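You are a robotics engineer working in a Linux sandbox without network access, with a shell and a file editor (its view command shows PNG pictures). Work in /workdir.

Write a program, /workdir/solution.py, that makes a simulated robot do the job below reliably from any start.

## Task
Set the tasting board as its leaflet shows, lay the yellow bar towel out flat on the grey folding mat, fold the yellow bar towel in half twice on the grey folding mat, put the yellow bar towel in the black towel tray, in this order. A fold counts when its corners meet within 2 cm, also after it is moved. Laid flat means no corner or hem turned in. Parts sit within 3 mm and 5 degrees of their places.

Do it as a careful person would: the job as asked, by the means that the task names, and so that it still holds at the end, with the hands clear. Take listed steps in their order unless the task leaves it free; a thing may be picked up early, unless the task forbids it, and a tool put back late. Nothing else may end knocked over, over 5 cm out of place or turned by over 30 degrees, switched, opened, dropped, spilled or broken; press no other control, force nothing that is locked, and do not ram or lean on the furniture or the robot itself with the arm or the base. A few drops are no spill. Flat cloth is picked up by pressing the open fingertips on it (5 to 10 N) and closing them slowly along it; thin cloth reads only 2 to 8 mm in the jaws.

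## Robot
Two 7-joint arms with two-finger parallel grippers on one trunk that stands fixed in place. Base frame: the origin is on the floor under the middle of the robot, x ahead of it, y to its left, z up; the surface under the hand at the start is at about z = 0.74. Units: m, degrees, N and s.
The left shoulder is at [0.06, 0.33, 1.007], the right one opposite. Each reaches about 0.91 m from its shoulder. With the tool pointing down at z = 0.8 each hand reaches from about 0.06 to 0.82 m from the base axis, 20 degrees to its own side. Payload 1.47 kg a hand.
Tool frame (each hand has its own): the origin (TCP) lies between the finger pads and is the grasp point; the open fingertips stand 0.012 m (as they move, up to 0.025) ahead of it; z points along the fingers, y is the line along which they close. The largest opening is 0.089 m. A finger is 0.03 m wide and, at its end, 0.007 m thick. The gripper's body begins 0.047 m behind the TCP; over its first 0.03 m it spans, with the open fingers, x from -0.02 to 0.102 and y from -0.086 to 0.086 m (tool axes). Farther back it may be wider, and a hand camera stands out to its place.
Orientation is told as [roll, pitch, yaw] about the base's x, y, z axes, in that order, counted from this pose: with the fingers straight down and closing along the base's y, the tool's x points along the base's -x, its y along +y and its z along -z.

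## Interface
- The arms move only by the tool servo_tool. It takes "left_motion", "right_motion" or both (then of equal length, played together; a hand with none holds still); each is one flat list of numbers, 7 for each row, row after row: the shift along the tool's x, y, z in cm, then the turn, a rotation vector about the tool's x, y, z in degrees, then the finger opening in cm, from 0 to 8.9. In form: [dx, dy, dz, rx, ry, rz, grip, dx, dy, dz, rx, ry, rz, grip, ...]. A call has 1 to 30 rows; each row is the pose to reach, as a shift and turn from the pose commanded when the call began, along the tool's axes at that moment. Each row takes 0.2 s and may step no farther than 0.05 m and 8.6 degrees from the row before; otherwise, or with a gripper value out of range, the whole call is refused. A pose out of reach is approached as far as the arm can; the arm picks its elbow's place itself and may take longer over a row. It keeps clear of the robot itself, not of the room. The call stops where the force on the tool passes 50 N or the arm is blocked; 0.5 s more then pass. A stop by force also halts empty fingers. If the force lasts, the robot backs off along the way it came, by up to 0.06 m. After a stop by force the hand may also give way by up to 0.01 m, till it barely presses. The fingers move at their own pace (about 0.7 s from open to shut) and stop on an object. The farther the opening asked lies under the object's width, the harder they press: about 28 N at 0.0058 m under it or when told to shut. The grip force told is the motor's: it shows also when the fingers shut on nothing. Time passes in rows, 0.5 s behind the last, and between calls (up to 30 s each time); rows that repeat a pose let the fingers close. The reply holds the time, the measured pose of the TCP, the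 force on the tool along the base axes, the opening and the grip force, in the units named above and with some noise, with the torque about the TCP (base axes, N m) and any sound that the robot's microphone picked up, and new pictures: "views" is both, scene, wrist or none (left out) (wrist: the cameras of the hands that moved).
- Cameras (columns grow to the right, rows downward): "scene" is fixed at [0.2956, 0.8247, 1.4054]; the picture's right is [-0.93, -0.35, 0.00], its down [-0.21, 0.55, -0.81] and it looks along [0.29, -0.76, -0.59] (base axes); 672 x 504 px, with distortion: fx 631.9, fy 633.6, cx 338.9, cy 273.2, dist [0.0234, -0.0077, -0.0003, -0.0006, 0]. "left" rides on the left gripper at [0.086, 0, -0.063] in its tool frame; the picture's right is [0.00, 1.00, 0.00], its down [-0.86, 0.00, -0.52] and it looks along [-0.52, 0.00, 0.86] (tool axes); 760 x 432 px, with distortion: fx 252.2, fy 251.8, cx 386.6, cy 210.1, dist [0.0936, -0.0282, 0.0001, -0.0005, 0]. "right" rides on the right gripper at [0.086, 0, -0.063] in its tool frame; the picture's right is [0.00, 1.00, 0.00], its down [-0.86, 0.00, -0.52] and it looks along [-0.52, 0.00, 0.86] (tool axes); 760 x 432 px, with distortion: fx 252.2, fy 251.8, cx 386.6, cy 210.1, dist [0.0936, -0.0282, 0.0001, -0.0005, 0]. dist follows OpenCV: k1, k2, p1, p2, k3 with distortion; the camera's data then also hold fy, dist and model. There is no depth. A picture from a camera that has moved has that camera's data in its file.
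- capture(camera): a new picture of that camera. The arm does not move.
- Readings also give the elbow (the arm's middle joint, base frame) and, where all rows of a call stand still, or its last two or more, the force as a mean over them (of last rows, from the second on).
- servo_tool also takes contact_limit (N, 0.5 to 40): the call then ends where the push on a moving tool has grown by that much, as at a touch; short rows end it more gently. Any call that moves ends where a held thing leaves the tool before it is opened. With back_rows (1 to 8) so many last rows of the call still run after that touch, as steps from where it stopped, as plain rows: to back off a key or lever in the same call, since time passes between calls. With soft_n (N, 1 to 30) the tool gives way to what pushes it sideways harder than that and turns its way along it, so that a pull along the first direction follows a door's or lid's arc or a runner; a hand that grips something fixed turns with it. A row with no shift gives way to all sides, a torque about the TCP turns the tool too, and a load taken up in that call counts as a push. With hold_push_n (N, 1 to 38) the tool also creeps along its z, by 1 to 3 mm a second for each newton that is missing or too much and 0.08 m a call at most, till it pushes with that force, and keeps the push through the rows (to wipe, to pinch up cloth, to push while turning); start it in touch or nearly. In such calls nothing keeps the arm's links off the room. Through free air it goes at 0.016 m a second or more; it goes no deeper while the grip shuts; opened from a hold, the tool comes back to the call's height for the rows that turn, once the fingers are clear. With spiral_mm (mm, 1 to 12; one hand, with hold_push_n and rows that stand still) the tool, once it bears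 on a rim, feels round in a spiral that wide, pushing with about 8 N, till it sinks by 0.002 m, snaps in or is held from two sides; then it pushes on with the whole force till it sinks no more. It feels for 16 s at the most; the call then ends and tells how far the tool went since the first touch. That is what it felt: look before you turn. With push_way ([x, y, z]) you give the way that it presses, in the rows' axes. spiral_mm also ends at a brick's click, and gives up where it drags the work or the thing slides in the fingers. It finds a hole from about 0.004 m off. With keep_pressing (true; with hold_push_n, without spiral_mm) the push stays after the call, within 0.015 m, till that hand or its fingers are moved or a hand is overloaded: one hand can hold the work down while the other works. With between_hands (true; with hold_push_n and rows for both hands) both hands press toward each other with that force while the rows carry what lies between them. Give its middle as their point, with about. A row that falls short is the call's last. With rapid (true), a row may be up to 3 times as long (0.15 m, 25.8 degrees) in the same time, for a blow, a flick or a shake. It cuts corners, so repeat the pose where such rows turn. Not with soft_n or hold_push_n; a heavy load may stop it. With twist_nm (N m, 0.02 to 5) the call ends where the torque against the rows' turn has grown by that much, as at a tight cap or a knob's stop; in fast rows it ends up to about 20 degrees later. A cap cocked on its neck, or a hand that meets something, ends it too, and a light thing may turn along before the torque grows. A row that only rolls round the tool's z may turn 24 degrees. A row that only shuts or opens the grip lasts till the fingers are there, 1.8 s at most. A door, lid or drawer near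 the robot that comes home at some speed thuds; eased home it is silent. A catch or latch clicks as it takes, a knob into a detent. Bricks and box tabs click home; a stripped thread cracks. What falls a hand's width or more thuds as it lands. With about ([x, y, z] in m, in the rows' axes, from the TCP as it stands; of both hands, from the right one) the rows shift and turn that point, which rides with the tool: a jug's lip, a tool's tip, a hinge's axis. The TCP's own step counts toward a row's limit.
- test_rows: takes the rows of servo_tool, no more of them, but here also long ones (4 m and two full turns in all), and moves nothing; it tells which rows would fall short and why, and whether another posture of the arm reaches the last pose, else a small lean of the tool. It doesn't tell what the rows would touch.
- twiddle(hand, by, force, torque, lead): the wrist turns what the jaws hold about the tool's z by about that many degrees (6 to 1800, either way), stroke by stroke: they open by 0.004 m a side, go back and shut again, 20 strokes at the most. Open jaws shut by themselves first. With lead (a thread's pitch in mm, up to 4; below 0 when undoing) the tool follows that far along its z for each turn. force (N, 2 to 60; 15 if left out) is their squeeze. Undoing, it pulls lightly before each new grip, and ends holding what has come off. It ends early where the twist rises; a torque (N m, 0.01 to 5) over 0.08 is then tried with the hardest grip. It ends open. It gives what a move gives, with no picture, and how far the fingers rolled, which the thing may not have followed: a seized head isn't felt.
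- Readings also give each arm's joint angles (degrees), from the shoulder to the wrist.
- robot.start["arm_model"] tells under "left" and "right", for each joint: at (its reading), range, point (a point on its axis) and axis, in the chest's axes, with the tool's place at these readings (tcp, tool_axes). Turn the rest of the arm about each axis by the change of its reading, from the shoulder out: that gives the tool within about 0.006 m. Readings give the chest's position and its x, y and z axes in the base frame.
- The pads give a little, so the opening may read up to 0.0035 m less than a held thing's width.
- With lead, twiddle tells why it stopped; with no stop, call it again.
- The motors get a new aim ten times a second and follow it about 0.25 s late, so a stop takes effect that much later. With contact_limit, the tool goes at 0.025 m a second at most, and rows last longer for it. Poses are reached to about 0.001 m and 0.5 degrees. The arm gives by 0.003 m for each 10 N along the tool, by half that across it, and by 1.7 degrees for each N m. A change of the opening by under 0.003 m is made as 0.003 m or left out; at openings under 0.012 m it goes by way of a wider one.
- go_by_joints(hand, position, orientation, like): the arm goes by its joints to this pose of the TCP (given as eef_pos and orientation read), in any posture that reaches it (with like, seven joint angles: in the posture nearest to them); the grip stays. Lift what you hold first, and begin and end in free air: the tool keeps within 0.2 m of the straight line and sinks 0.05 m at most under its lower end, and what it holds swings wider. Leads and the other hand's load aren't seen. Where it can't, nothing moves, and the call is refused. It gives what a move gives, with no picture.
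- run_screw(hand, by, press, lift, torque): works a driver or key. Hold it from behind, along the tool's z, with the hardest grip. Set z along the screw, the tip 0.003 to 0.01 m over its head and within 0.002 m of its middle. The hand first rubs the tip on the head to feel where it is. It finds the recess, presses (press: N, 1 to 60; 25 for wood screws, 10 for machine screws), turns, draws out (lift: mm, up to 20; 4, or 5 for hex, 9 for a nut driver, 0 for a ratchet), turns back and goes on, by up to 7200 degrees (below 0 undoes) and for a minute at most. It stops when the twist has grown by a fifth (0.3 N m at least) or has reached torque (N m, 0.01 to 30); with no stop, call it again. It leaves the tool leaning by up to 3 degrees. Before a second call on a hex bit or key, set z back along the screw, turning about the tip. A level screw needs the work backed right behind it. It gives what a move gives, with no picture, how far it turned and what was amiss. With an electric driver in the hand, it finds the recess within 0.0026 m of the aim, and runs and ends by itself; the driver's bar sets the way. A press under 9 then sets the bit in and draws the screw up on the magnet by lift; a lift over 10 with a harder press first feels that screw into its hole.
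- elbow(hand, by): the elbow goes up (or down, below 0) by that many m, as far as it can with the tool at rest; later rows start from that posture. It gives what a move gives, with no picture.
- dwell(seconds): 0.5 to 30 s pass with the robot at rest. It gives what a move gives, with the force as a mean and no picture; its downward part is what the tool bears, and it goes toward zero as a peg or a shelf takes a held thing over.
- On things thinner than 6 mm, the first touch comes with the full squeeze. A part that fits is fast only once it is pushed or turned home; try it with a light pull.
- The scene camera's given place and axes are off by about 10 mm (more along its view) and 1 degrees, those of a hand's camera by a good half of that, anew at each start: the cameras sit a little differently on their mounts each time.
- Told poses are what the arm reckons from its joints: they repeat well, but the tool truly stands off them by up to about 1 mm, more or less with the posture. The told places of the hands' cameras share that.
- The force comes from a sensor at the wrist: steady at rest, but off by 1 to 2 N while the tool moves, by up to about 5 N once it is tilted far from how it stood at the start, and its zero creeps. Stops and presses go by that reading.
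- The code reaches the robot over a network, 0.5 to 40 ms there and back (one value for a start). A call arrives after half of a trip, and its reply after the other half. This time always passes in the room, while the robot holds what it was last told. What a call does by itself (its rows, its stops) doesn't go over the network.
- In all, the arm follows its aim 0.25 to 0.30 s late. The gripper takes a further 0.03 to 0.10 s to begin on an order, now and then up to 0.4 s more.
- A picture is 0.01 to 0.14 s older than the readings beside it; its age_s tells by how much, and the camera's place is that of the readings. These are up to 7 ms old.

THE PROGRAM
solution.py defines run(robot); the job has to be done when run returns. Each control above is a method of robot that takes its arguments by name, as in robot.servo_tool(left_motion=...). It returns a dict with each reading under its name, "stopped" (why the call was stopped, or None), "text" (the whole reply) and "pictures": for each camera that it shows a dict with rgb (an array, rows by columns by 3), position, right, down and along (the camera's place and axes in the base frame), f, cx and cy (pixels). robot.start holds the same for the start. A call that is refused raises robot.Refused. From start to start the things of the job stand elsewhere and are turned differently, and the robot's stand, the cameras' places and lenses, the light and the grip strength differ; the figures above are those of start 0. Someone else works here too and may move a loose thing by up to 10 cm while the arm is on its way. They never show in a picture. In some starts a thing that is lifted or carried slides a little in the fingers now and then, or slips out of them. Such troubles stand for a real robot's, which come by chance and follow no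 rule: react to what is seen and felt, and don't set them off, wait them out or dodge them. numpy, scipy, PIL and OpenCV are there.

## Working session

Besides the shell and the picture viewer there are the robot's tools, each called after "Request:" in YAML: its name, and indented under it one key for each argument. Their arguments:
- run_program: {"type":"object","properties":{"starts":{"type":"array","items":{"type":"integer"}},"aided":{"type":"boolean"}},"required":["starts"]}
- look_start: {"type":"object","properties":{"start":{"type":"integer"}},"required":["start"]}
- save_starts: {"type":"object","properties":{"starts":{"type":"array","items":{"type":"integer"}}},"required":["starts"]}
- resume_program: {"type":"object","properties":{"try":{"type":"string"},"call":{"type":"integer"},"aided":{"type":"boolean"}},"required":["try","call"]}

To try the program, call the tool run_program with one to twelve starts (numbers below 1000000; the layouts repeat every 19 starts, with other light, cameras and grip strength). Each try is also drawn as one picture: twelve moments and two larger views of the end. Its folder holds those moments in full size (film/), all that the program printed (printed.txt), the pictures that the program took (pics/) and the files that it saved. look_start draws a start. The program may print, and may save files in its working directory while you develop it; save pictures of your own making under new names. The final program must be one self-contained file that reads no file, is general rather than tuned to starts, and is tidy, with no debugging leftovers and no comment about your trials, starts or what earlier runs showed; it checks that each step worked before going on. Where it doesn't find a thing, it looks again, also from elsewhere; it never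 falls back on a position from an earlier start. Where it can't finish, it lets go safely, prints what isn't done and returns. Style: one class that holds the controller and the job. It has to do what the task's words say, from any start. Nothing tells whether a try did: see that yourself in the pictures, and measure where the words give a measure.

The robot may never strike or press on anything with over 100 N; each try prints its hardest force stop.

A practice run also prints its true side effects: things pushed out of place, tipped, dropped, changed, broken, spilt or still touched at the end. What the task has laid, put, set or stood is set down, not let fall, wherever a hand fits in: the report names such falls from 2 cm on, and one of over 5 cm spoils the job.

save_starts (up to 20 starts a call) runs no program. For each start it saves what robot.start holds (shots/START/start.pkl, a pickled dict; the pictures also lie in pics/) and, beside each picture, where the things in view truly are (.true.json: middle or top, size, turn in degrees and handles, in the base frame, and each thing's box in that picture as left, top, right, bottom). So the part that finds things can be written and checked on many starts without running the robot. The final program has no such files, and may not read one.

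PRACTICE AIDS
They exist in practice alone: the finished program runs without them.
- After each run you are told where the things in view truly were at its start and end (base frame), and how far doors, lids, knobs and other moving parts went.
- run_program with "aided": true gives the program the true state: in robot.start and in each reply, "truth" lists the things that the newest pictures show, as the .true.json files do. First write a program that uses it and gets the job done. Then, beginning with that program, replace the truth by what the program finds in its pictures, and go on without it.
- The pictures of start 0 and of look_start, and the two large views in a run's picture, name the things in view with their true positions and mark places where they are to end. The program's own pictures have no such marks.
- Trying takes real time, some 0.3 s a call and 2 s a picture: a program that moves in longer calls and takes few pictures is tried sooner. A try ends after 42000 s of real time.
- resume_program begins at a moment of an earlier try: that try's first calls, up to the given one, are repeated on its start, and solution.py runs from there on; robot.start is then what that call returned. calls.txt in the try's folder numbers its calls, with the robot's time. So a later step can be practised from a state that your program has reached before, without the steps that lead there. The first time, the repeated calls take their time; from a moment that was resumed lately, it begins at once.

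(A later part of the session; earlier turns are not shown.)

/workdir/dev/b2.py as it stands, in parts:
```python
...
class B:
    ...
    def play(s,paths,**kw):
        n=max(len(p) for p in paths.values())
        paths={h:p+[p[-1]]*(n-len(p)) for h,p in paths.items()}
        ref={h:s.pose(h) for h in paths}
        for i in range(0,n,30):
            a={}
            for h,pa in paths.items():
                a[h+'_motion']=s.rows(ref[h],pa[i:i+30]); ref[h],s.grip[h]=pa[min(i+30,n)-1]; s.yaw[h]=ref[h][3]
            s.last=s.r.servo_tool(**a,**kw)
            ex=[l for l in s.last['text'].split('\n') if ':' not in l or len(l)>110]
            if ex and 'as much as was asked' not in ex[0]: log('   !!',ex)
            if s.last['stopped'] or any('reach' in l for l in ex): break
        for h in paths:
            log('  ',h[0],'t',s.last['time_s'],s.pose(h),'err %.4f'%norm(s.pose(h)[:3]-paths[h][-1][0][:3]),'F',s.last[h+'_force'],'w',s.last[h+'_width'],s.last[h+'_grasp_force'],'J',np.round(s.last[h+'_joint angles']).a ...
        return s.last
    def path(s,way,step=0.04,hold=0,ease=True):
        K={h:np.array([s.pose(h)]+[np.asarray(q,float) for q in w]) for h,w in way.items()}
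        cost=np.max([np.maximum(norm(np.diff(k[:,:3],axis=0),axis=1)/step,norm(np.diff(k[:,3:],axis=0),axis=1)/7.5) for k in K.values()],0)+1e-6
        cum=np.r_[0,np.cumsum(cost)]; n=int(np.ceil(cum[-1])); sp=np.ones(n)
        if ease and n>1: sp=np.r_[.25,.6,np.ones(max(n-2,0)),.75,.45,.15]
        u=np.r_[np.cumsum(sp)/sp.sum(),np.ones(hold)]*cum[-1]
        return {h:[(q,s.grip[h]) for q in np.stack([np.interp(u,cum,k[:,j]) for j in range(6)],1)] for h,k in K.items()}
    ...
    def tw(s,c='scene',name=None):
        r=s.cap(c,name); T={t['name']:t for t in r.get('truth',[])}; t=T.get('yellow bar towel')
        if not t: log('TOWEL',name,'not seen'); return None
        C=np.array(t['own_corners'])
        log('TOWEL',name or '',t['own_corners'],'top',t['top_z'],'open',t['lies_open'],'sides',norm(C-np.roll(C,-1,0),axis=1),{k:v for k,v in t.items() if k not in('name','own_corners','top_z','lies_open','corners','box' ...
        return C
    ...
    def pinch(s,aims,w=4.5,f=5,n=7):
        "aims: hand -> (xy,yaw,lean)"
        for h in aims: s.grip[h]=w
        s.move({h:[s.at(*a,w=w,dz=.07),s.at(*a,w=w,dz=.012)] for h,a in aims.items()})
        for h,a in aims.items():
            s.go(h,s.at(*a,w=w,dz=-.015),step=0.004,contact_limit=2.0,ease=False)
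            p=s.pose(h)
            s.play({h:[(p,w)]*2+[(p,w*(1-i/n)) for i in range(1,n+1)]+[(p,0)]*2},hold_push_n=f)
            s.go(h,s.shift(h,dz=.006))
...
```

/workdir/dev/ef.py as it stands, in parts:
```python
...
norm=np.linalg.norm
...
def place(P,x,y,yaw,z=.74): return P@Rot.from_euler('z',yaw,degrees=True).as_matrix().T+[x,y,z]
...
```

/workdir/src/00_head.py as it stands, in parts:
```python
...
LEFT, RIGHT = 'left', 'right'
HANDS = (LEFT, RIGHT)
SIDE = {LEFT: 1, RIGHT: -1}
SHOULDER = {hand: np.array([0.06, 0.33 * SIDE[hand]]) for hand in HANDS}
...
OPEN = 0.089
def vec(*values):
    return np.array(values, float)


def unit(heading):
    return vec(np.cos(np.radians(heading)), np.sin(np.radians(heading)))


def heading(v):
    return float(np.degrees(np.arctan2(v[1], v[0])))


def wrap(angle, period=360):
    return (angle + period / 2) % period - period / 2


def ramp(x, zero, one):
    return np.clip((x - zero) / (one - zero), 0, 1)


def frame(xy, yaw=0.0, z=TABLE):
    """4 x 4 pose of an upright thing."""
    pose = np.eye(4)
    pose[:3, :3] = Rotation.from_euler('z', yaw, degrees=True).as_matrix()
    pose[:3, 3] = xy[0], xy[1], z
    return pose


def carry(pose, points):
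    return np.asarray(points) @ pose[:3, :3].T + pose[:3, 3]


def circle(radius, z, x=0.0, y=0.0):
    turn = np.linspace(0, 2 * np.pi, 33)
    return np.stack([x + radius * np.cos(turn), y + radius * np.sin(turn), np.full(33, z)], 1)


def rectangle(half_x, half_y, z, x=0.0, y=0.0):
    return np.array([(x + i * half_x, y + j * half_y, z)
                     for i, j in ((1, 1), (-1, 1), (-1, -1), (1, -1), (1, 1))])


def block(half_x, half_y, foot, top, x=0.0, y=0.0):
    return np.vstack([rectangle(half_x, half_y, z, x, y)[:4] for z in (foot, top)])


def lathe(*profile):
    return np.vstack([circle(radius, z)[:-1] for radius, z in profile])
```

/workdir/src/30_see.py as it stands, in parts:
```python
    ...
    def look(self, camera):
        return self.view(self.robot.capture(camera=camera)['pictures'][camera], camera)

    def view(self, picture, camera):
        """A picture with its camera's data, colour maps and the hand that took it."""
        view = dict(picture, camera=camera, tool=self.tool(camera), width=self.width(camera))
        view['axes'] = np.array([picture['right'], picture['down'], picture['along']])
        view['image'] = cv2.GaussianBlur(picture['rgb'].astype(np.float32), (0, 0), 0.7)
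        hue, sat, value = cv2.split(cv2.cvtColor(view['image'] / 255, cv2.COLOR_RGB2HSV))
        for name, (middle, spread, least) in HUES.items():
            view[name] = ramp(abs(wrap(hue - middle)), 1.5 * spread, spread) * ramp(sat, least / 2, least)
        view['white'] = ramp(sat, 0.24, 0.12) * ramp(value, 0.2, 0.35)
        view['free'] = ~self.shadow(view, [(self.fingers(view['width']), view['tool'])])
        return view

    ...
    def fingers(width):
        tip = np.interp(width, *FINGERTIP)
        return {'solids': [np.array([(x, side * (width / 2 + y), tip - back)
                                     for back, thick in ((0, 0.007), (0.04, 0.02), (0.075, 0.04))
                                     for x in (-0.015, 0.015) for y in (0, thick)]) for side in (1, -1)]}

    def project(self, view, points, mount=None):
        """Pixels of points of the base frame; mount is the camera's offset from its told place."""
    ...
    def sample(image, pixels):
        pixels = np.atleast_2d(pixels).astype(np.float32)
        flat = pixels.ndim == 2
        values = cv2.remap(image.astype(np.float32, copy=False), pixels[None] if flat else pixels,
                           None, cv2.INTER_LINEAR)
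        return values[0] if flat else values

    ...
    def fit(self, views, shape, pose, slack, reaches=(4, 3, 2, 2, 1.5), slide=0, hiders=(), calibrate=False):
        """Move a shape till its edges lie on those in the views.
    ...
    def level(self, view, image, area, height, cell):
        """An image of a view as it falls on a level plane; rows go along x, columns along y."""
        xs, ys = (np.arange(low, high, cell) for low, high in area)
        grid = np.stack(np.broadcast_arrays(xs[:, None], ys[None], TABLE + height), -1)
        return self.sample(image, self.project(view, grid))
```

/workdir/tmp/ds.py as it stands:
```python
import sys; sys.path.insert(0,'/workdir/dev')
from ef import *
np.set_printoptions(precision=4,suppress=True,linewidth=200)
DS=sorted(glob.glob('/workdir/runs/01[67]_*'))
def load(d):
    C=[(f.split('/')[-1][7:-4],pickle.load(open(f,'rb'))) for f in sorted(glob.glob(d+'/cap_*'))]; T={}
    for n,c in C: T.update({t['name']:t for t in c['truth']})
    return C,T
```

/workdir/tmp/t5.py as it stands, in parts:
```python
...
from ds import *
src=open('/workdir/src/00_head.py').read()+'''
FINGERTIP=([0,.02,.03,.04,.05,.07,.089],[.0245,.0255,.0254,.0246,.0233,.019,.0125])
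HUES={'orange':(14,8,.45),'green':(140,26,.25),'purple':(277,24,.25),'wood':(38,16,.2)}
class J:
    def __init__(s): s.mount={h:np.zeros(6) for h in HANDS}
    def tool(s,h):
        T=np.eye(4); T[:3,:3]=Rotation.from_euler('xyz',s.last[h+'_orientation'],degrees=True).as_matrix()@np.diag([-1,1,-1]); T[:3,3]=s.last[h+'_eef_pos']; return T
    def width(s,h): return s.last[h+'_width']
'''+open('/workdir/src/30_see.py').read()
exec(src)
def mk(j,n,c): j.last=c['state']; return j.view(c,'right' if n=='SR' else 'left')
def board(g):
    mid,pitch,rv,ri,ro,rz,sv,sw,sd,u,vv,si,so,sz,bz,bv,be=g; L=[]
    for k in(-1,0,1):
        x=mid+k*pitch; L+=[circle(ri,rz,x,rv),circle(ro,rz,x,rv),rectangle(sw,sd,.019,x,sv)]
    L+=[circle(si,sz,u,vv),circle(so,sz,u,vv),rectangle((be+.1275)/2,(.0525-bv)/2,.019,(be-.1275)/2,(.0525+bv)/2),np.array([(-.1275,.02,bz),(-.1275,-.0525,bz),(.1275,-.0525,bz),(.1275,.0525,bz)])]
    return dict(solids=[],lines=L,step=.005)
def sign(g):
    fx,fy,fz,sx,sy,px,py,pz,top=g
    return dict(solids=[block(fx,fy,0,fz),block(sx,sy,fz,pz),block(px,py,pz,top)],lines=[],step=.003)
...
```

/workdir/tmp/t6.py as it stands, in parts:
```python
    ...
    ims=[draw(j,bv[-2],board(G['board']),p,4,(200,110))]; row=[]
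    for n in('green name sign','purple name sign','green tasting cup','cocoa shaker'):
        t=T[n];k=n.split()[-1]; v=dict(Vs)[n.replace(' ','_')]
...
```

View /workdir/tmp/a.png

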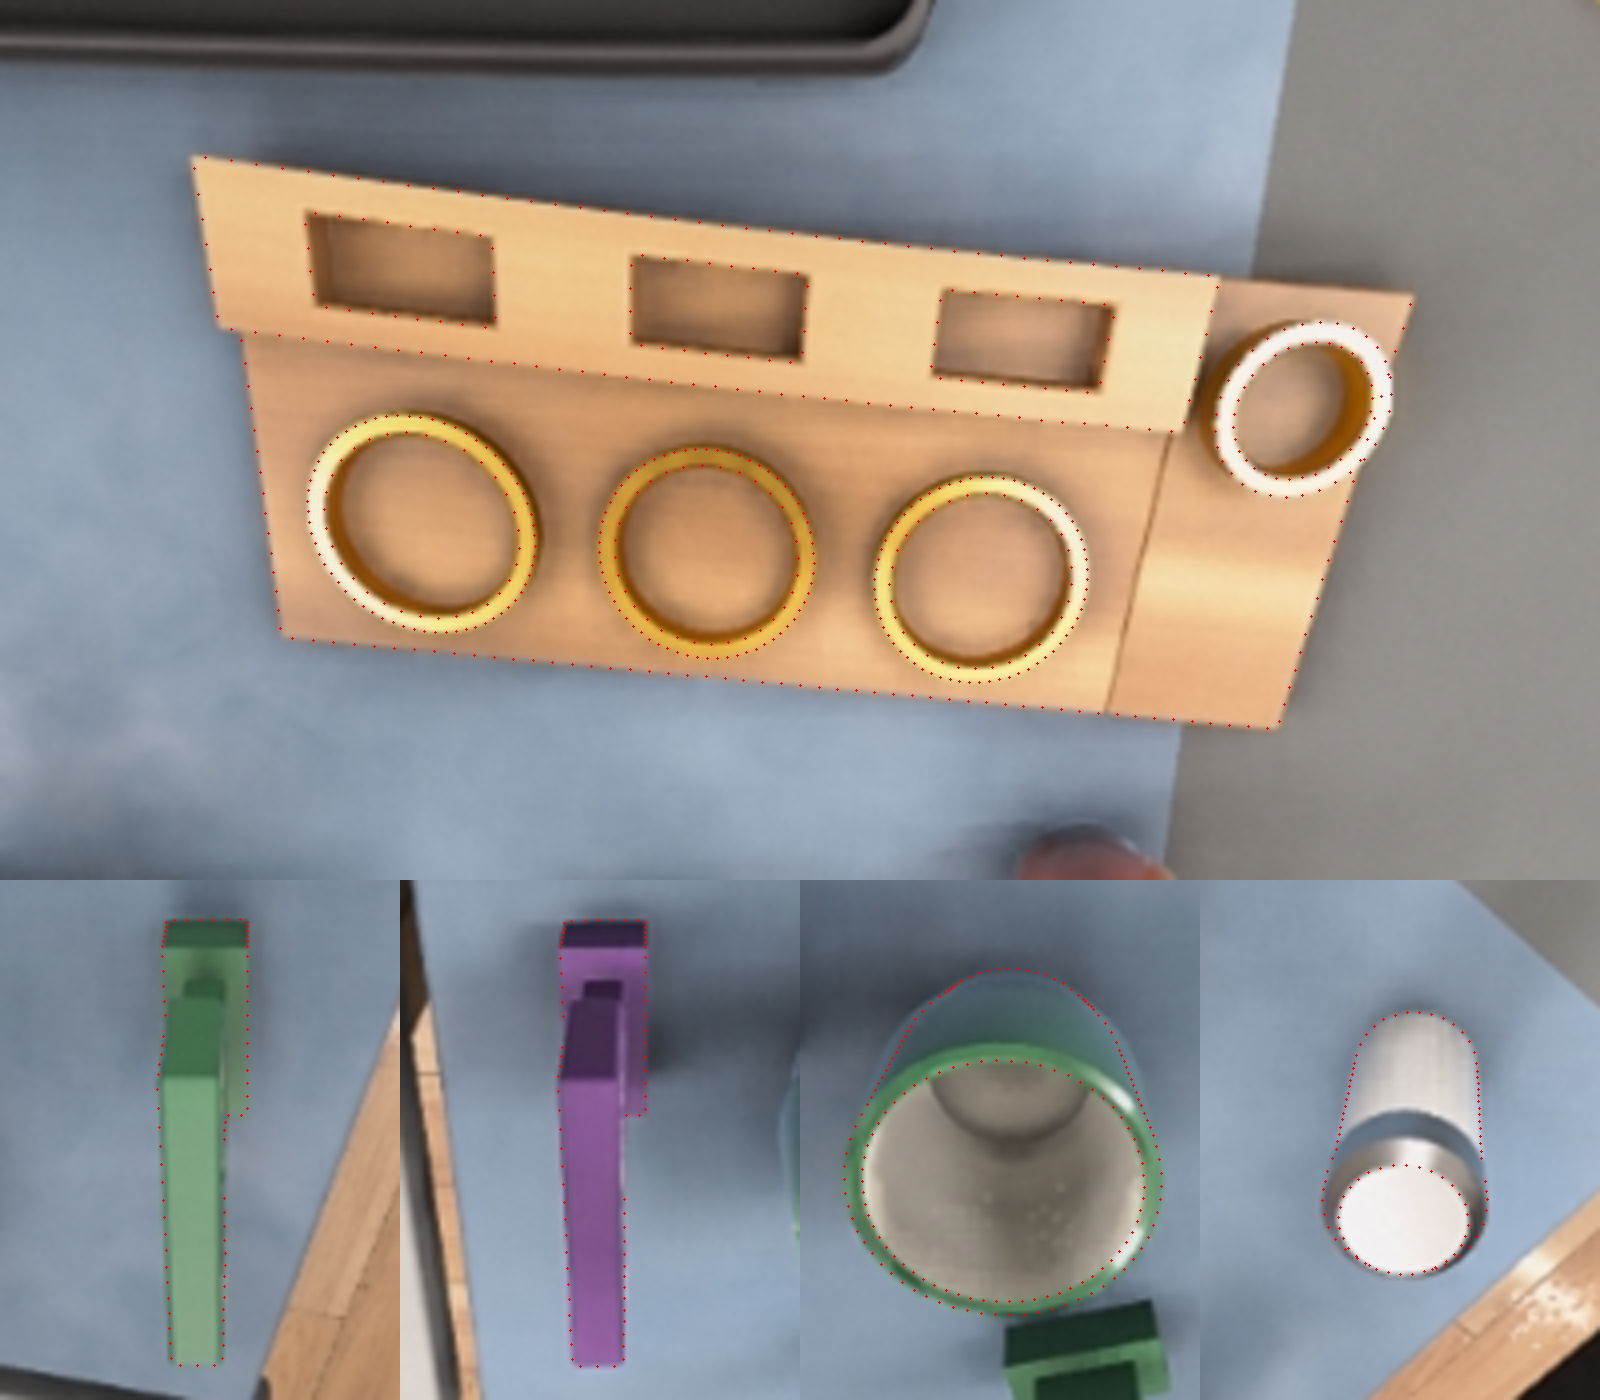

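```bash
cd /workdir; cat > src/10_things.py <<'EOF'
def spots(colour, weight, points):
    """A clue to a thing: this colour is seen at these points of it (or not, with a weight below 0)."""
    return colour, weight, np.array(list(points), float)


def grid(xs, ys, z):
    return itertools.product(xs, ys, [z])


# How far the fingertips stand ahead of the tool's origin, by opening.
FINGERTIP = (0, 0.02, 0.03, 0.04, 0.05, 0.07, OPEN), (0.0245, 0.0255, 0.0254, 0.0246, 0.0233, 0.019, 0.0125)
# Hue, its spread, and the least saturation.
HUES = {'orange': (14, 8, 0.45), 'green': (140, 26, 0.25), 'purple': (277, 24, 0.25), 'wood': (38, 16, 0.2)}
WORK_AREA = (0.12, 0.80), (-0.20, 0.64)

# The board's x runs toward the shaker's end and its y toward the signs' slots.
BOARD_TOP = 0.011
COLUMNS = {'orange': -0.0885, 'green': -0.0225, 'purple': 0.0435}
CUP_ROW, SIGN_ROW, SHAKER_SEAT = -0.0188, 0.0362, (0.1055, 0.0273)
BOARD = {
    'solids': [], 'step': 0.005, 'turns': range(0, 180, 5), 'size': 0.03,
    'lines': [line for x in COLUMNS.values() for line in (
        circle(0.022, 0.019, x, CUP_ROW), circle(0.0256, 0.019, x, CUP_ROW),
        rectangle(0.0187, 0.0089, 0.019, x, SIGN_ROW))]
    + [circle(0.0143, 0.024, *SHAKER_SEAT), circle(0.0183, 0.024, *SHAKER_SEAT),
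       rectangle(0.105, 0.016, 0.019, -0.0225, 0.0365),
       np.c_[[-0.1275, -0.1275, 0.1275, 0.1275], [0.02, -0.0525, -0.0525, 0.0525], [BOARD_TOP] * 4]],
    'clues': [spots('wood', 1, grid(np.arange(-0.12, 0.121, 0.01), np.arange(-0.045, 0.046, 0.01), 0.015)),
              spots('wood', -0.7, grid(np.arange(-0.12, 0.121, 0.01), (-0.065, 0.065), 0.015)),
              spots('wood', -0.3, grid((-0.14, 0.14), np.arange(-0.045, 0.046, 0.01), 0.015))]}
# A part's origin is the middle of its foot. hold: how high on it the fingertips come; rim: its seat's depth.
SIGN = {
    'solids': [block(0.0178, 0.0079, 0, 0.016), block(0.0118, 0.0038, 0.016, 0.054),
               block(0.0248, 0.0039, 0.054, 0.08)],
    'lines': [rectangle(0.0248, 0.0039, 0.08)], 'step': 0.003, 'turns': range(0, 180, 10), 'size': 0.025,
    'height': 0.08, 'width': 0.008, 'opening': 0.03, 'hold': 0.057, 'rim': 0.008,
    'clues': [spots('own', 0.35, grid(np.arange(-0.02, 0.021, 0.005), [0], 0.076)),
              spots('own', 0.35, grid(np.arange(-0.02, 0.021, 0.005), [0], 0.058)),
              spots('own', 0.3, grid((-0.008, 0, 0.008), [0], 0.034)),
              spots('own', -0.3, grid((-0.023, 0.023), [0], 0.034)),
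              spots('own', -0.3, grid((-0.01, 0, 0.01), (-0.014, 0.014), 0.058))]}
CUP = {
    'solids': [lathe((0.0197, 0), (0.0222, 0.012), (0.024, 0.03), (0.026, 0.052))],
    'lines': [circle(0.0231, 0.052)], 'step': 0.003, 'turns': [0], 'size': 0.026,
    'height': 0.052, 'width': 0.052, 'opening': 0.066, 'hold': 0.037, 'rim': 0.008,
    'clues': [spots('own', 0.7, circle(0.0245, 0.052)), spots('own', 0.3, circle(0.021, 0.025)),
              spots('white', 0.3, circle(0.016, 0.052)), spots('own', -0.6, circle(0.012, 0.052))]}
SHAKER = {
    'solids': [lathe((0.0127, 0), (0.0132, 0.054), (0.0102, 0.058))],
    'lines': [circle(0.0102, 0.058)], 'step': 0.003, 'turns': [0], 'size': 0.013,
    'height': 0.058, 'width': 0.026, 'opening': 0.042, 'hold': 0.034, 'rim': 0.013,
    'clues': [spots('white', 0.3, circle(0.005, 0.058)), spots('white', 0.3, circle(0.005, 0.02)),
              spots('edge', 0.6, circle(0.0105, 0.058)), spots('edge', -0.4, circle(0.003, 0.058)),
              spots('white', -0.2, circle(0.022, 0.058))]}
# The leaflet's order of work: name -> shape, colour and place on the board.
PARTS = {**{f'{colour} sign': (SIGN, colour, (x, SIGN_ROW)) for colour, x in COLUMNS.items()},
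         **{f'{colour} cup': (CUP, colour, (x, CUP_ROW)) for colour, x in COLUMNS.items()},
         'shaker': (SHAKER, 'white', SHAKER_SEAT)}


EOF
python - <<'EOF'
s=open('/workdir/src/30_see.py').read()
s=s.replace("""        view['free'] =""","""        slopes = [cv2.Sobel(view['image'], -1, *way) for way in ((1, 0), (0, 1))]
        view['edge'] = ramp(norm(np.dstack(slopes), axis=2) / 8, 3, 15)
        view['free'] =""")
s+='''    def candidates(self, views, shape, colour, count):
        """The likeliest poses of a thing on the table, by the clues that all views share."""
        cell = 0.0025
        layers = []
        for clue, _, points in shape['clues']:
            seen, shown = (sum(self.level(view, image(view), WORK_AREA, points[0, 2], cell) for view in views)
                           for image in (lambda v: v[colour if clue == 'own' else clue] * v['free'],
                                         lambda v: v['free']))
            layers.append(seen / np.maximum(shown, min(3, len(views))))
        scores = []
        for turn in shape['turns']:
            score = 0
            for layer, (_, weight, points) in zip(layers, shape['clues']):
                cells = np.round(carry(frame((0, 0), turn), points)[:, :2] / cell).astype(int)
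                half = abs(cells).max()
                kernel = np.zeros((2 * half + 1,) * 2, np.float32)
                np.add.at(kernel, tuple((cells + half).T), weight / len(points))
                score = score + cv2.filter2D(layer, -1, kernel)
            scores.append(score)
        best = np.max(scores, 0)
        peaks = np.argwhere((best == ndimage.maximum_filter(best, 11)) & (best > 0.2))
        peaks = sorted(map(tuple, peaks), key=lambda peak: -best[peak])[:count]
        return [(frame(np.array(WORK_AREA)[:, 0] + cell * vec(*peak),
                       shape['turns'][np.argmax([score[peak] for score in scores])]), best[peak])
                for peak in peaks]

'''
open('/workdir/src/30_see.py','w').write(s)
EOF
cat > tmp/j.py <<'EOF'
import sys; sys.path.insert(0,'/workdir/dev')
from ds import *
rd=lambda n:open('/workdir/src/'+n).read()
exec(rd('00_head.py')+rd('10_things.py')+'''
class J:
    def __init__(s): s.mount={h:np.zeros(6) for h in HANDS}
    def tool(s,h):
        T=np.eye(4); T[:3,:3]=Rotation.from_euler('xyz',s.last[h+'_orientation'],degrees=True).as_matrix()@np.diag([-1,1,-1]); T[:3,3]=s.last[h+'_eef_pos']; return T
    def width(s,h): return s.last[h+'_width']
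'''+rd('30_see.py'))
def mk(j,n,c): j.last=c['state']; return j.view(c,'right' if n=='SR' else 'left')
def tname(n): return 'cocoa shaker' if n=='shaker' else n.replace(' sign',' name sign').replace(' cup',' tasting cup')
EOF
cat > tmp/t7.py <<'EOF'
from j import *
import time
for d in DS:
    t0=time.time()
    C,T=load(d); j=J(); Vs=[(n,mk(j,n,c)) for n,c in C if n in('SL','board')]; b=T['tasting board']; S=[v for n,v in Vs if n=='SL']
    res=[]
    for p,sc in j.candidates(S,BOARD,None,2):
        for fl in(0,180):
            j.mount['left']=np.zeros(6)
            p2,q=j.fit(S,BOARD,p@frame((0,0),fl,0),(.02,.02,0,0,0,5),reaches=(3,3,2,1.5),slide=10,calibrate=True); res.append((round(q,2),round(sc,2),p2,j.mount['left']))
    res.sort(key=lambda r:-r[0]); q,sc,p,j.mount['left']=res[0]
    o='%s B q%.2f/%.2f sc%.2f e%.1f y%.0f'%(d[-3:],q,res[1][0],sc,norm(p[:2,3]-b['centre'][:2])*1000,wrap(heading(p[:2,0])-b['yaw']))
    p,q=j.fit([v for n,v in Vs],BOARD,p,(.02,.02,0,0,0,5),reaches=(3,2,1.5),slide=6,calibrate=True)
    for n,(sh,col,_) in PARTS.items():
        t=T[tname(n)]; r=[]
        for p,sc in j.candidates(S,sh,col,4):
            p2,q=j.fit(S,sh,p,(.005,.005,0,0,0,8*(sh is SIGN)),reaches=(3,2,1.5)); r.append((norm(p2[:2,3]-t['centre'][:2])*1000,sc,q))
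        good=[x for x in r if x[0]<4]; bad=[x for x in r if x[0]>=4]
        f=lambda x:'%02d,%02d'%(x[1]*100,x[2]*100)
        o+=' | '+(f(good[0]) if good else 'MISS ')+'/'+(f(max(bad,key=lambda x:x[1]*x[2])) if bad else '     ')
    print(o,'%.0fs'%(time.time()-t0))
EOF
cd tmp; python t7.py
```

```text
190 B q0.91/0.24 sc0.96 e0.7 y-0 | 59,94/29,20 | 66,91/31,22 | MISS /74,30 | 70,68/37,23 | 71,64/29,08 | 74,63/40,16 | 100,81/71,22 4s
191 B q0.94/0.29 sc0.96 e1.5 y-1 | 66,92/32,21 | 62,91/22,20 | 75,95/32,21 | 79,73/33,05 | 49,70/30,13 | 79,74/35,18 | 104,85/68,11 4s
192 B q0.92/0.28 sc0.98 e0.9 y-0 | 66,93/30,15 | 58,51/23,19 | 74,88/29,15 | 81,74/38,14 | 60,63/29,07 | 76,72/37,23 | 106,84/65,09 4s
193 B q0.96/0.24 sc0.99 e0.2 y0 | 65,91/36,19 | 66,94/41,25 | 74,87/31,20 | 79,70/32,10 | 62,62/33,15 | 75,57/39,25 | 99,69/64,22 4s
194 B q0.79/0.25 sc1.00 e1.0 y0 | 62,92/25,23 | 77,42/24,18 | 80,93/28,20 | 81,76/30,08 | 83,77/37,15 | 91,65/30,77 | 105,88/64,34 4s
195 B q0.95/0.29 sc0.99 e1.1 y-0 | 43,80/25,22 | 73,89/29,19 | 71,91/27,25 | 65,60/32,18 | 76,68/31,14 | 68,60/37,10 | 100,69/62,15 4s
196 B q0.84/0.25 sc0.96 e1.0 y-0 | 73,91/26,18 | 73,73/24,17 | 73,80/29,15 | 73,57/31,58 | 65,50/30,14 | 69,60/48,13 | 98,56/65,31 4s
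197 B q0.97/0.26 sc0.98 e0.8 y0 | 79,91/24,17 | 72,85/27,25 | 75,89/43,33 | 70,59/31,59 | 68,63/40,10 | 72,65/32,16 | 104,82/60,30 4s
198 B q0.88/0.21 sc0.92 e1.0 y0 | 68,94/25,16 | 72,85/25,15 | 82,82/25,12 | 60,60/30,03 | 62,57/29,06 | 63,54/34,18 | 100,72/56,15 4s
199 B q0.89/0.22 sc0.97 e0.9 y0 | MISS /73,50 | 76,83/28,19 | 83,82/27,19 | 72,59/34,46 | 65,67/29,11 | 64,60/33,11 | 108,71/67,30 3s
200 B q0.96/0.26 sc1.00 e0.6 y0 | 78,92/34,20 | 72,93/32,19 | 72,95/41,24 | 83,69/46,12 | 81,78/31,13 | 77,73/29,08 | 105,85/66,35 4s
201 B q0.93/0.22 sc0.99 e0.5 y-0 | 79,88/29,17 | 80,83/26,18 | 73,94/29,18 | 81,63/34,11 | 69,60/43,21 | 80,63/29,10 | 100,78/71,32 4s
202 B q0.91/0.20 sc0.95 e0.6 y-0 | 70,63/42,19 | 69,66/39,23 | 75,88/33,18 | 96,56/52,22 | 63,56/34,20 | 83,55/36,14 | 103,74/63,30 4s
203 B q0.94/0.27 sc0.98 e0.8 y0 | 81,91/32,22 | 75,86/25,13 | 78,87/31,13 | 85,60/32,13 | 69,67/30,60 | 85,62/30,60 | 103,80/65,30 4s
204 B q0.96/0.29 sc0.97 e1.8 y0 | 77,89/30,23 | 75,83/26,25 | 78,86/28,24 | 76,69/31,46 | 75,68/32,26 | 87,69/30,21 | 90,75/69,32 4s
205 B q0.96/0.22 sc0.96 e1.0 y0 | 79,90/36,18 | 68,92/29,19 | 80,88/20,21 | 69,61/32,45 | 73,67/40,11 | 66,67/32,23 | 110,76/66,34 4s
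206 B q0.91/0.25 sc1.00 e0.3 y-0 | 79,95/42,17 | 55,86/38,19 | 70,79/23,17 | 79,65/47,12 | 42,60/37,16 | 43,66/37,19 | 90,76/67,13 4s
207 B q0.93/0.22 sc0.99 e0.4 y-0 | 60,81/32,20 | 69,87/29,13 | 73,90/24,17 | 70,70/35,20 | 73,69/34,13 | 67,66/29,08 | 107,82/65,30 4s
208 B q0.96/0.27 sc0.99 e1.8 y0 | 74,92/28,16 | 75,89/31,14 | 71,88/24,19 | 73,61/38,15 | 76,64/33,17 | 78,67/29,12 | 98,76/73,34 4s
```

```bash
cd /workdir; cat >> src/00_head.py <<'EOF'
def aim(xy, z, yaw, lean=(0, 0)):
    """A hand's pose: place, turn about the vertical, and the way (degrees) that the fingers lean."""
    return vec(xy[0], xy[1], z, yaw, *lean)


def matrix(pose):
    turn = Rotation.from_rotvec([pose[5], -pose[4], 0], degrees=True) * Rotation.from_euler('z', pose[3], degrees=True)
    tool = np.eye(4)
    tool[:3, :3], tool[:3, 3] = turn.as_matrix() * (-1, 1, -1), pose[:3]
    return tool


def unmatrix(tool, near):
    """The hand's pose for a 4 x 4 tool pose, with the yaw nearest to the given one."""
    lean = unit(heading(tool[:2, 2])) * np.degrees(np.arccos(np.clip(-tool[2, 2], -1, 1)))
    upright = Rotation.from_rotvec([-lean[1], lean[0], 0], degrees=True).apply(-tool[:3, 0])
    return aim(tool[:2, 3], tool[2, 3], near + wrap(heading(upright) - near), lean)


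def easy_yaw(hand, xy):
    """The middle of the wrist's range over this place; it turns 170 degrees to either side."""
    return heading(vec(*xy[:2]) - SHOULDER[hand]) + 180 * SIDE[hand]


def tip_length(width):
    return float(np.interp(width, *FINGERTIP))


EOF
sed -i 's/tip = np.interp(width, \*FINGERTIP)/tip = tip_length(width)/' src/30_see.py
cat > src/20_arms.py <<'EOF'
class Job:
    """The arms' controller, the eyes and the steps of the job. A step that fails raises RuntimeError."""

    def __init__(self, robot):
        self.robot = robot
        self.reading = robot.start
        self.grip = {hand: self.width(hand) for hand in HANDS}
        self.yaw = {hand: easy_yaw(hand, self.reading[hand + '_eef_pos'])
                    + SIDE[hand] * self.reading[hand + '_joint angles'][6] for hand in HANDS}
        self.mount = {hand: np.zeros(6) for hand in HANDS}
        self.board = None
        self.parts = {}
        self.held = None

    # ------------------------------------------------------------------ arms

    def tool(self, hand):
        tool = np.eye(4)
        turn = Rotation.from_euler('xyz', self.reading[hand + '_orientation'], degrees=True)
        tool[:3, :3], tool[:3, 3] = turn.as_matrix() * (-1, 1, -1), self.reading[hand + '_eef_pos']
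        return tool

    def pose(self, hand, dx=0.0, dy=0.0, dz=0.0):
        return unmatrix(self.tool(hand), self.yaw[hand]) + (dx, dy, dz, 0, 0, 0)

    def width(self, hand):
        return self.reading[hand + '_width']

    @staticmethod
    def rows(origin, steps):
        """The controller's rows for (pose, opening) steps."""
        rows = []
        for pose, width in steps:
            step = np.linalg.inv(matrix(origin)) @ matrix(pose)
            turn = Rotation.from_matrix(step[:3, :3]).as_rotvec(degrees=True)
            rows += [*step[:3, 3] * 100, *turn, np.clip(width * 100, 0, 8.9)]
        return [float(number) for number in rows]

    def play(self, steps, **options):
        """Run each hand's steps, all hands together. Returns whether they ran to their end."""
        origin = {hand: self.pose(hand) for hand in steps}
        for first in range(0, min(map(len, steps.values())), 30):
            batch = {hand: steps[hand][first:first + 30] for hand in steps}
            motions = {hand + '_motion': self.rows(origin[hand], batch[hand]) for hand in steps}
            self.reading = self.robot.servo_tool(**motions, **options)
            for hand in steps:
                origin[hand], self.grip[hand] = batch[hand][-1]
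                self.yaw[hand] = origin[hand][3]
            if self.reading['stopped'] or 'out of reach' in self.reading['text']:
                return False
            if not options and any(norm(self.pose(hand)[:3] - origin[hand][:3]) > 0.012 for hand in steps):
                return False
        return True

    def steps(self, ways, pace=0.04, rest=0, ease=True):
        """Even steps from where the hands are through their waypoints, which they pass together."""
        knots = {hand: np.array([self.pose(hand), *way]) for hand, way in ways.items()}
        legs = np.diff(list(knots.values()), axis=1)
        cost = np.maximum(norm(legs[..., :3], axis=2) / pace, norm(legs[..., 3:], axis=2) / 7.5).max(0) + 1e-6
        marks = np.r_[0, np.cumsum(cost)]
        speed = np.ones(int(np.ceil(marks[-1])))
        if ease and len(speed) > 1:
            speed = np.r_[0.25, 0.6, speed[2:], 0.75, 0.45, 0.15]
        times = np.r_[np.cumsum(speed) / speed.sum(), np.ones(rest)] * marks[-1]
        return {hand: [(pose, self.grip[hand]) for pose in np.stack([np.interp(times, marks, k) for k in way.T], 1)]
                for hand, way in knots.items()}

    def move(self, ways, pace=0.04, rest=0, grip=None):
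        if grip is not None:
            self.grip.update(dict.fromkeys(ways, grip))
        return self.play(self.steps(ways, pace, rest))

    def go(self, hand, *way, **options):
        return self.move({hand: way or [self.pose(hand)]}, **options)

    def feel(self, hand, pose, force, pace=0.004):
        """Go toward a pose until something is touched. Returns whether it was."""
        self.play(self.steps({hand: [pose]}, pace, ease=False), contact_limit=force)
        return bool(self.reading['stopped'])

    def reaches(self, hand, *way):
        """Whether the hand can follow this way from where it is."""
        steps = self.steps({hand: way}, ease=False)[hand]
        steps = steps[::-1][::len(steps) // 30 + 1][::-1]
        reply = self.robot.test_rows(**{hand + '_motion': self.rows(self.pose(hand), steps)})
        return 'would fall short' not in reply['text']

    def travel(self, goals, clear=0.93, grip=None):
        """Rise to a height that is clear of everything, cross over, and come down on the goals."""
        ways = {}
        for hand, goal in goals.items():
            here = self.pose(hand)
            ways[hand] = [aim(pose[:2], max(pose[2], clear), pose[3], pose[4:]) for pose in (here, goal)] + [goal]
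        return self.move(ways, rest=1, grip=grip)

EOF
cat > src/40_board.py <<'EOF'
    # ------------------------------------------------------------------ the tasting board

    def seat(self, name):
        return self.board @ frame(PARTS[name][2], z=BOARD_TOP)

    def seated(self, name):
        """Whether the part was last seen standing in its place."""
        if name not in self.parts:
            return False
        offset = np.linalg.inv(self.seat(name)) @ self.parts[name]
        square = PARTS[name][0] is not SIGN or abs(wrap(heading(offset[:2, 0]), 180)) < 4
        return square and norm(offset[:3, 3]) < 0.0028

    def others(self, name=None):
        """Shapes and poses of all parts but the named one."""
        things = [(PARTS[other][0], pose) for other, pose in self.parts.items() if other != name]
        if self.held and self.held[0] != name:
            things.append((PARTS[self.held[0]][0], self.tool(LEFT) @ self.held[1]))
        return things

    def fit_part(self, views, name, pose, slide=0):
        """Fit an upright part near a pose. A sign seen edge-on is tried at several places along its plate."""
        shape = PARTS[name][0]
        slack = 0.005, 0.005, 0, 0, 0, 8 * (shape is SIGN)
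        fits = [self.fit(views, shape, pose @ frame((along, 0), z=0), slack, slide=slide)
                for along in ((0, -0.005, 0.005) if shape is SIGN else (0,))]
        return max(fits, key=lambda fit: fit[1])

    def fit_board(self, views, slide=0):
        """Bring the board's pose up to date; False if it isn't where it was."""
        pose, share = self.fit(views, BOARD, self.board, (0.01, 0.01, 0, 0, 0, 3), slide=slide, hiders=self.others())
        if share > 0.6:
            self.board = pose
        return share > 0.6

    def find_board(self, views):
        first = self.board is None
        fits = []
        mount = self.mount[LEFT]
        for (pose, _), flip in itertools.product(self.candidates(views, BOARD, None, 2), (0, 180)):
            pose, share = self.fit(views, BOARD, pose @ frame((0, 0), flip, 0), (0.02, 0.02, 0, 0, 0, 5),
                                   slide=10, calibrate=first)
            fits.append((share, pose, self.mount[LEFT]))
            self.mount[LEFT] = mount
        share, pose, mount = max(fits, key=lambda fit: fit[0], default=(0, None, None))
        if share < 0.42:
            return False
        self.board, self.mount[LEFT] = pose, mount
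        if first:
            close = []
            for yaw in (270, 180, 90):
                self.travel({LEFT: aim(pose[:2, 3] + 0.03 * unit(yaw), 0.92, yaw, -8 * unit(yaw))})
                close.append(self.look(LEFT))
            if self.fit(close, BOARD, pose, (0.003, 0.003, 0, 0, 0, 1), slide=6)[1] > 0.4:
                self.board, _ = self.fit(views + close, BOARD, pose, (0.02, 0.02, 0, 0, 0, 5), slide=6, calibrate=True)
        return True

    def find_part(self, views, name):
        shape, colour, _ = PARTS[name]
        pose, share = self.fit_part(views, name, self.seat(name))
        if share > 0.45 and self.colour_share(views, name, pose) > 0.3:
            return pose
        fits = [(*self.fit_part(views, name, pose), score) for pose, score in self.candidates(views, shape, colour, 4)]
        pose, share, score = max(fits, key=lambda fit: fit[1] * fit[2], default=(None, 0, 0))
        return pose if share > 0.4 and share * score > 0.2 else None

    def colour_share(self, views, name, pose):
        shape, colour, _ = PARTS[name]
        points = carry(pose, shape['clues'][0][2])
        return np.mean([self.sample(view[colour], self.project(view, points)) for view in views])

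    def survey(self, wanted):
        """Find the board and the parts from above; look from other places too while a wanted one is missing."""
        views = []
        for shift, height in (((0, 0), 1.06), ((0.06, -0.04), 1.02), ((-0.04, 0.05), 1.02), ((0.12, 0), 1.08)):
            views = views[-2:]
            for *xy, yaw in ((0.38, 0.19, 90), (0.45, 0.12, 180), (0.45, 0.38, 180), (0.38, 0.40, 270)):
                self.travel({LEFT: aim(vec(*xy) + shift, height, yaw)})
                views.append(self.look(LEFT))
            if not self.find_board(views):
                continue
            found = {name: self.find_part(views, name) for name in PARTS if not (self.held and self.held[0] == name)}
            self.parts = {name: pose for name, pose in found.items() if pose is not None}
            if all(name in self.parts for name in wanted):
                return
        missing = [name for name in wanted if name not in self.parts]
        raise RuntimeError(f'cannot find the {missing[0] if missing else "tasting board"}')

    def grasp_yaws(self, name):
        """Turns of the hand for taking a part, those that leave the fingers most room first."""
        shape, pose = PARTS[name][0], self.parts[name]
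        middle = easy_yaw(LEFT, pose[:2, 3])
        if shape is SIGN:
            yaw = middle + wrap(heading(pose[:2, 0]) - middle, 180)
            return [yaw, yaw - 180 * np.sign(yaw - middle)]
        near = np.vstack([np.full((1, 3), 9.0)] + [carry(other, np.vstack(kind['solids'] + kind['lines']))
                                                   for kind, other in self.others(name)])
        near = near[near[:, 2] > pose[2, 3] + shape['hold'] - 0.003]

        def room(yaw):
            beside = abs(carry(np.linalg.inv(frame(pose[:2, 3], yaw)), near)[:, :2])
            gap = norm(np.maximum(beside - (0.015, shape['opening'] / 2 + 0.014), 0), axis=1).min()
            return min(gap, 0.02) - abs(yaw - middle) * 2e-5
        return sorted(middle + np.arange(-130, 131, 10), key=room, reverse=True)

    def grasp_pose(self, name, yaw):
        shape, pose = PARTS[name][0], self.parts[name]
        if shape is SIGN:
            yaw += wrap(heading(pose[:2, 0]) - yaw, 180)
        return aim(pose[:2, 3], pose[2, 3] + shape['hold'] + tip_length(shape['width']), yaw)

    def take_part(self, name):
        """Take a part by its top; False if it was gone or the fingers missed it."""
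        shape = PARTS[name][0]

        def above(yaw, z):
            grasp = self.grasp_pose(name, yaw)
            return aim(grasp[:2], z, grasp[3])
        yaws = self.grasp_yaws(name)
        yaw = next((yaw for yaw in yaws if self.reaches(LEFT, above(yaw, 0.93), self.grasp_pose(name, yaw))), yaws[0])
        self.travel({LEFT: above(yaw, 0.88)}, clear=0.9, grip=OPEN)
        for last in (False, True):
            view = self.look(LEFT)
            pose, share = self.fit_part([view], name, self.parts[name], slide=0 if last else 5)
            if share < 0.5 or self.colour_share([view], name, pose) < 0.3:
                return False
            self.parts[name] = pose
            if not last:
                self.go(LEFT, above(yaw, 0.875), grip=shape['opening'], rest=3)
                self.go(LEFT, above(yaw, pose[2, 3] + shape['height'] + 0.036), rest=1)
        grasp = self.grasp_pose(name, yaw)
        self.go(LEFT, above(yaw, self.pose(LEFT)[2]))
        if self.feel(LEFT, grasp, 4, pace=0.005) or norm(self.pose(LEFT)[:3] - grasp[:3]) > 0.004:
            return False
        closing = np.linspace(shape['opening'], max(shape['width'] - 0.008, 0), 6)
        self.play({LEFT: [(grasp, width) for width in [*closing, closing[-1]]]})
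        if not self.holds(shape):
            self.go(LEFT, grip=shape['opening'], rest=3)
            return False
        in_hand = np.linalg.inv(self.tool(LEFT)) @ self.parts.pop(name)
        in_hand[1, 3] = 0
        self.held = name, in_hand
        return True

    def holds(self, shape):
        return -0.0045 < self.width(LEFT) - shape['width'] < 0.003

    def check_held(self, view):
        """See how the part sits in the fingers now; False if it is no longer there."""
        name, in_hand = self.held
        shape = PARTS[name][0]
        if not self.holds(shape):
            return False
        pose, share = self.fit([view], shape, view['tool'] @ in_hand, (0.001, 0.001, 0.0005, 0.5, 0.5, 0.5 * (shape is SIGN)))
        self.note('held', name, share, (np.linalg.inv(view['tool']) @ pose - in_hand)[:3, 3] * 1000)
        self.held = name, np.linalg.inv(view['tool']) @ pose
        return True

    def over_seat(self, name, yaw, gap):
        """The hand's pose that holds the part upright with its foot that far over its seat."""
        in_hand = self.held[1]
        part = matrix(aim((0, 0), 0, yaw)) @ in_hand
        turn = heading(part[:2, 0]) - heading(self.board[:2, 0])
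        if PARTS[name][0] is SIGN:
            turn -= wrap(turn, 180)
        return unmatrix(self.seat(name) @ frame((0, 0), turn, gap) @ np.linalg.inv(in_hand), yaw)

    def seat_part(self, name):
        """Carry the held part to its place and set it down there; False if it was lost on the way."""
        shape = PARTS[name][0]
        for attempt in range(5):
            middle = easy_yaw(LEFT, self.seat(name)[:2, 3])
            yaw = middle + wrap(heading(self.board[:2, 0]) - middle, 180)
            over = self.over_seat(name, yaw, shape['rim'] + 0.012)
            far = norm(self.pose(LEFT)[:2] - over[:2]) > 0.006
            self.travel({LEFT: over}, clear=self.over_seat(name, yaw, 0.092)[2] if far else 0)
            view = self.look(LEFT)
            if not self.check_held(view):
                return False
            if not self.fit_board([view], slide=4):
                self.survey([])
                continue
            self.go(LEFT, self.over_seat(name, yaw, shape['rim'] + 0.004), pace=0.01, rest=1)
            self.go(LEFT, self.over_seat(name, yaw, shape['rim'] + 0.002))
            self.feel(LEFT, self.over_seat(name, yaw, -0.004), 2.5, pace=0.002)
            gap = self.pose(LEFT)[2] - self.over_seat(name, yaw, 0)[2]
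            self.note('gap', name, gap * 1000, self.reading['left_force'])
            if gap < 0.0035:
                self.go(LEFT, grip=shape['opening'] - 0.003, rest=3)
                self.held, self.parts[name] = None, self.seat(name)
                self.go(LEFT, self.pose(LEFT, dz=0.03), aim(self.pose(LEFT), 0.885, self.pose(LEFT)[3]), pace=0.02)
                return True
        raise RuntimeError(f'the {name} does not go into its place')

    def set_part(self, name):
        for _ in range(5):
            if name not in self.parts:
                self.survey([name])
            if self.seated(name):
                return
            if self.take_part(name) and self.seat_part(name):
                self.go(LEFT, grip=OPEN, rest=3)
                view = self.look(LEFT)
                self.parts[name], share = self.fit_part([view], name, self.seat(name))
                self.note('set', name, share, (self.parts[name] - self.seat(name))[:2, 3] * 1000)
                if share > 0.5 and self.fit_board([view]) and self.seated(name):
                    return
            self.held = None
            self.parts.pop(name, None)
        raise RuntimeError(f'the {name} is not in its place')

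    def set_board(self):
        self.survey(PARTS)
        for _ in range(3):
            for name in PARTS:
                self.set_part(name)
            self.survey(PARTS)
            if all(map(self.seated, PARTS)):
                return
        raise RuntimeError('not every part stays in its place')

EOF
cat > src/90_run.py <<'EOF'
    def run(self):
        self.travel({RIGHT: aim((0.45, -0.3), 1.05, -180)})
        self.set_board()


def run(robot):
    Job(robot).run()
EOF
cat > dev/dbg.py <<'EOF'
"Records every call so that a try can be replayed offline."
import pickle, numpy as np, os, glob, traceback, time
np.set_printoptions(precision=3,suppress=True,linewidth=220)
def log(*a):
    with open('log.txt','a') as f: print(*[round(x,3) if isinstance(x,float) else x for x in a],file=f)
class Rec:
    def __init__(s,r):
        s.r=r; s.Refused=r.Refused; s.start=r.start; s.n=0; os.makedirs('rec',exist_ok=True); s.save('start',{},r.start)
    def save(s,name,kw,out): pickle.dump((name,kw,dict(out)),open('rec/%04d_%s.pkl'%(s.n,name),'wb')); s.n+=1
    def __getattr__(s,name):
        def f(**kw):
            out=getattr(s.r,name)(**kw); s.save(name,kw,out)
            if name=='capture':
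                t=[t for t in out.get('truth') or [] if 'towel' in t['name'] and 'own_corners' in t]
                log('#%d look'%(s.n-1),kw['camera'],*([t[0]['own_corners'],t[0]['top_z'],t[0]['lies_open']] if t else []))
            elif name=='servo_tool':
                ex=[l for l in out['text'].split('\n') if ':' not in l or len(l)>110]
                if ex and 'as much as was asked' not in ex[0] and 'contact_limit' not in kw: log('#%d !!'%(s.n-1),str(ex)[:300])
            elif name=='test_rows' and 'short' in out['text']: log('#%d test'%(s.n-1),out['text'].replace('\n',' ')[:400])
            return out
        return f
def launch(robot,step=None):
    src=''.join(open(f).read() for f in sorted(glob.glob('/workdir/src/*.py'))); open('main.py','w').write(src)
    g={}; exec(compile(src,'main.py','exec'),g); g['Job'].note=lambda s,*a:log('  t%.0f'%s.reading['time_s'],*a); g['print']=lambda *a:(log('PRINT',*a),print(*a))
    try:
        if step: step(g['Job'](Rec(robot)),g)
        else: g['run'](Rec(robot))
    except Exception: log(traceback.format_exc()); raise
EOF
cat > solution.py <<'EOF'
import sys; sys.path.insert(0,'/workdir/dev')
import dbg
def run(robot): dbg.launch(robot)
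EOF
cat src/*.py > /tmp/m.py; python -c "exec(open('/tmp/m.py').read())"; df -h /workdir | tail -1
```

```text
/dev/vda        252G  2.8G   79G   4% /
```

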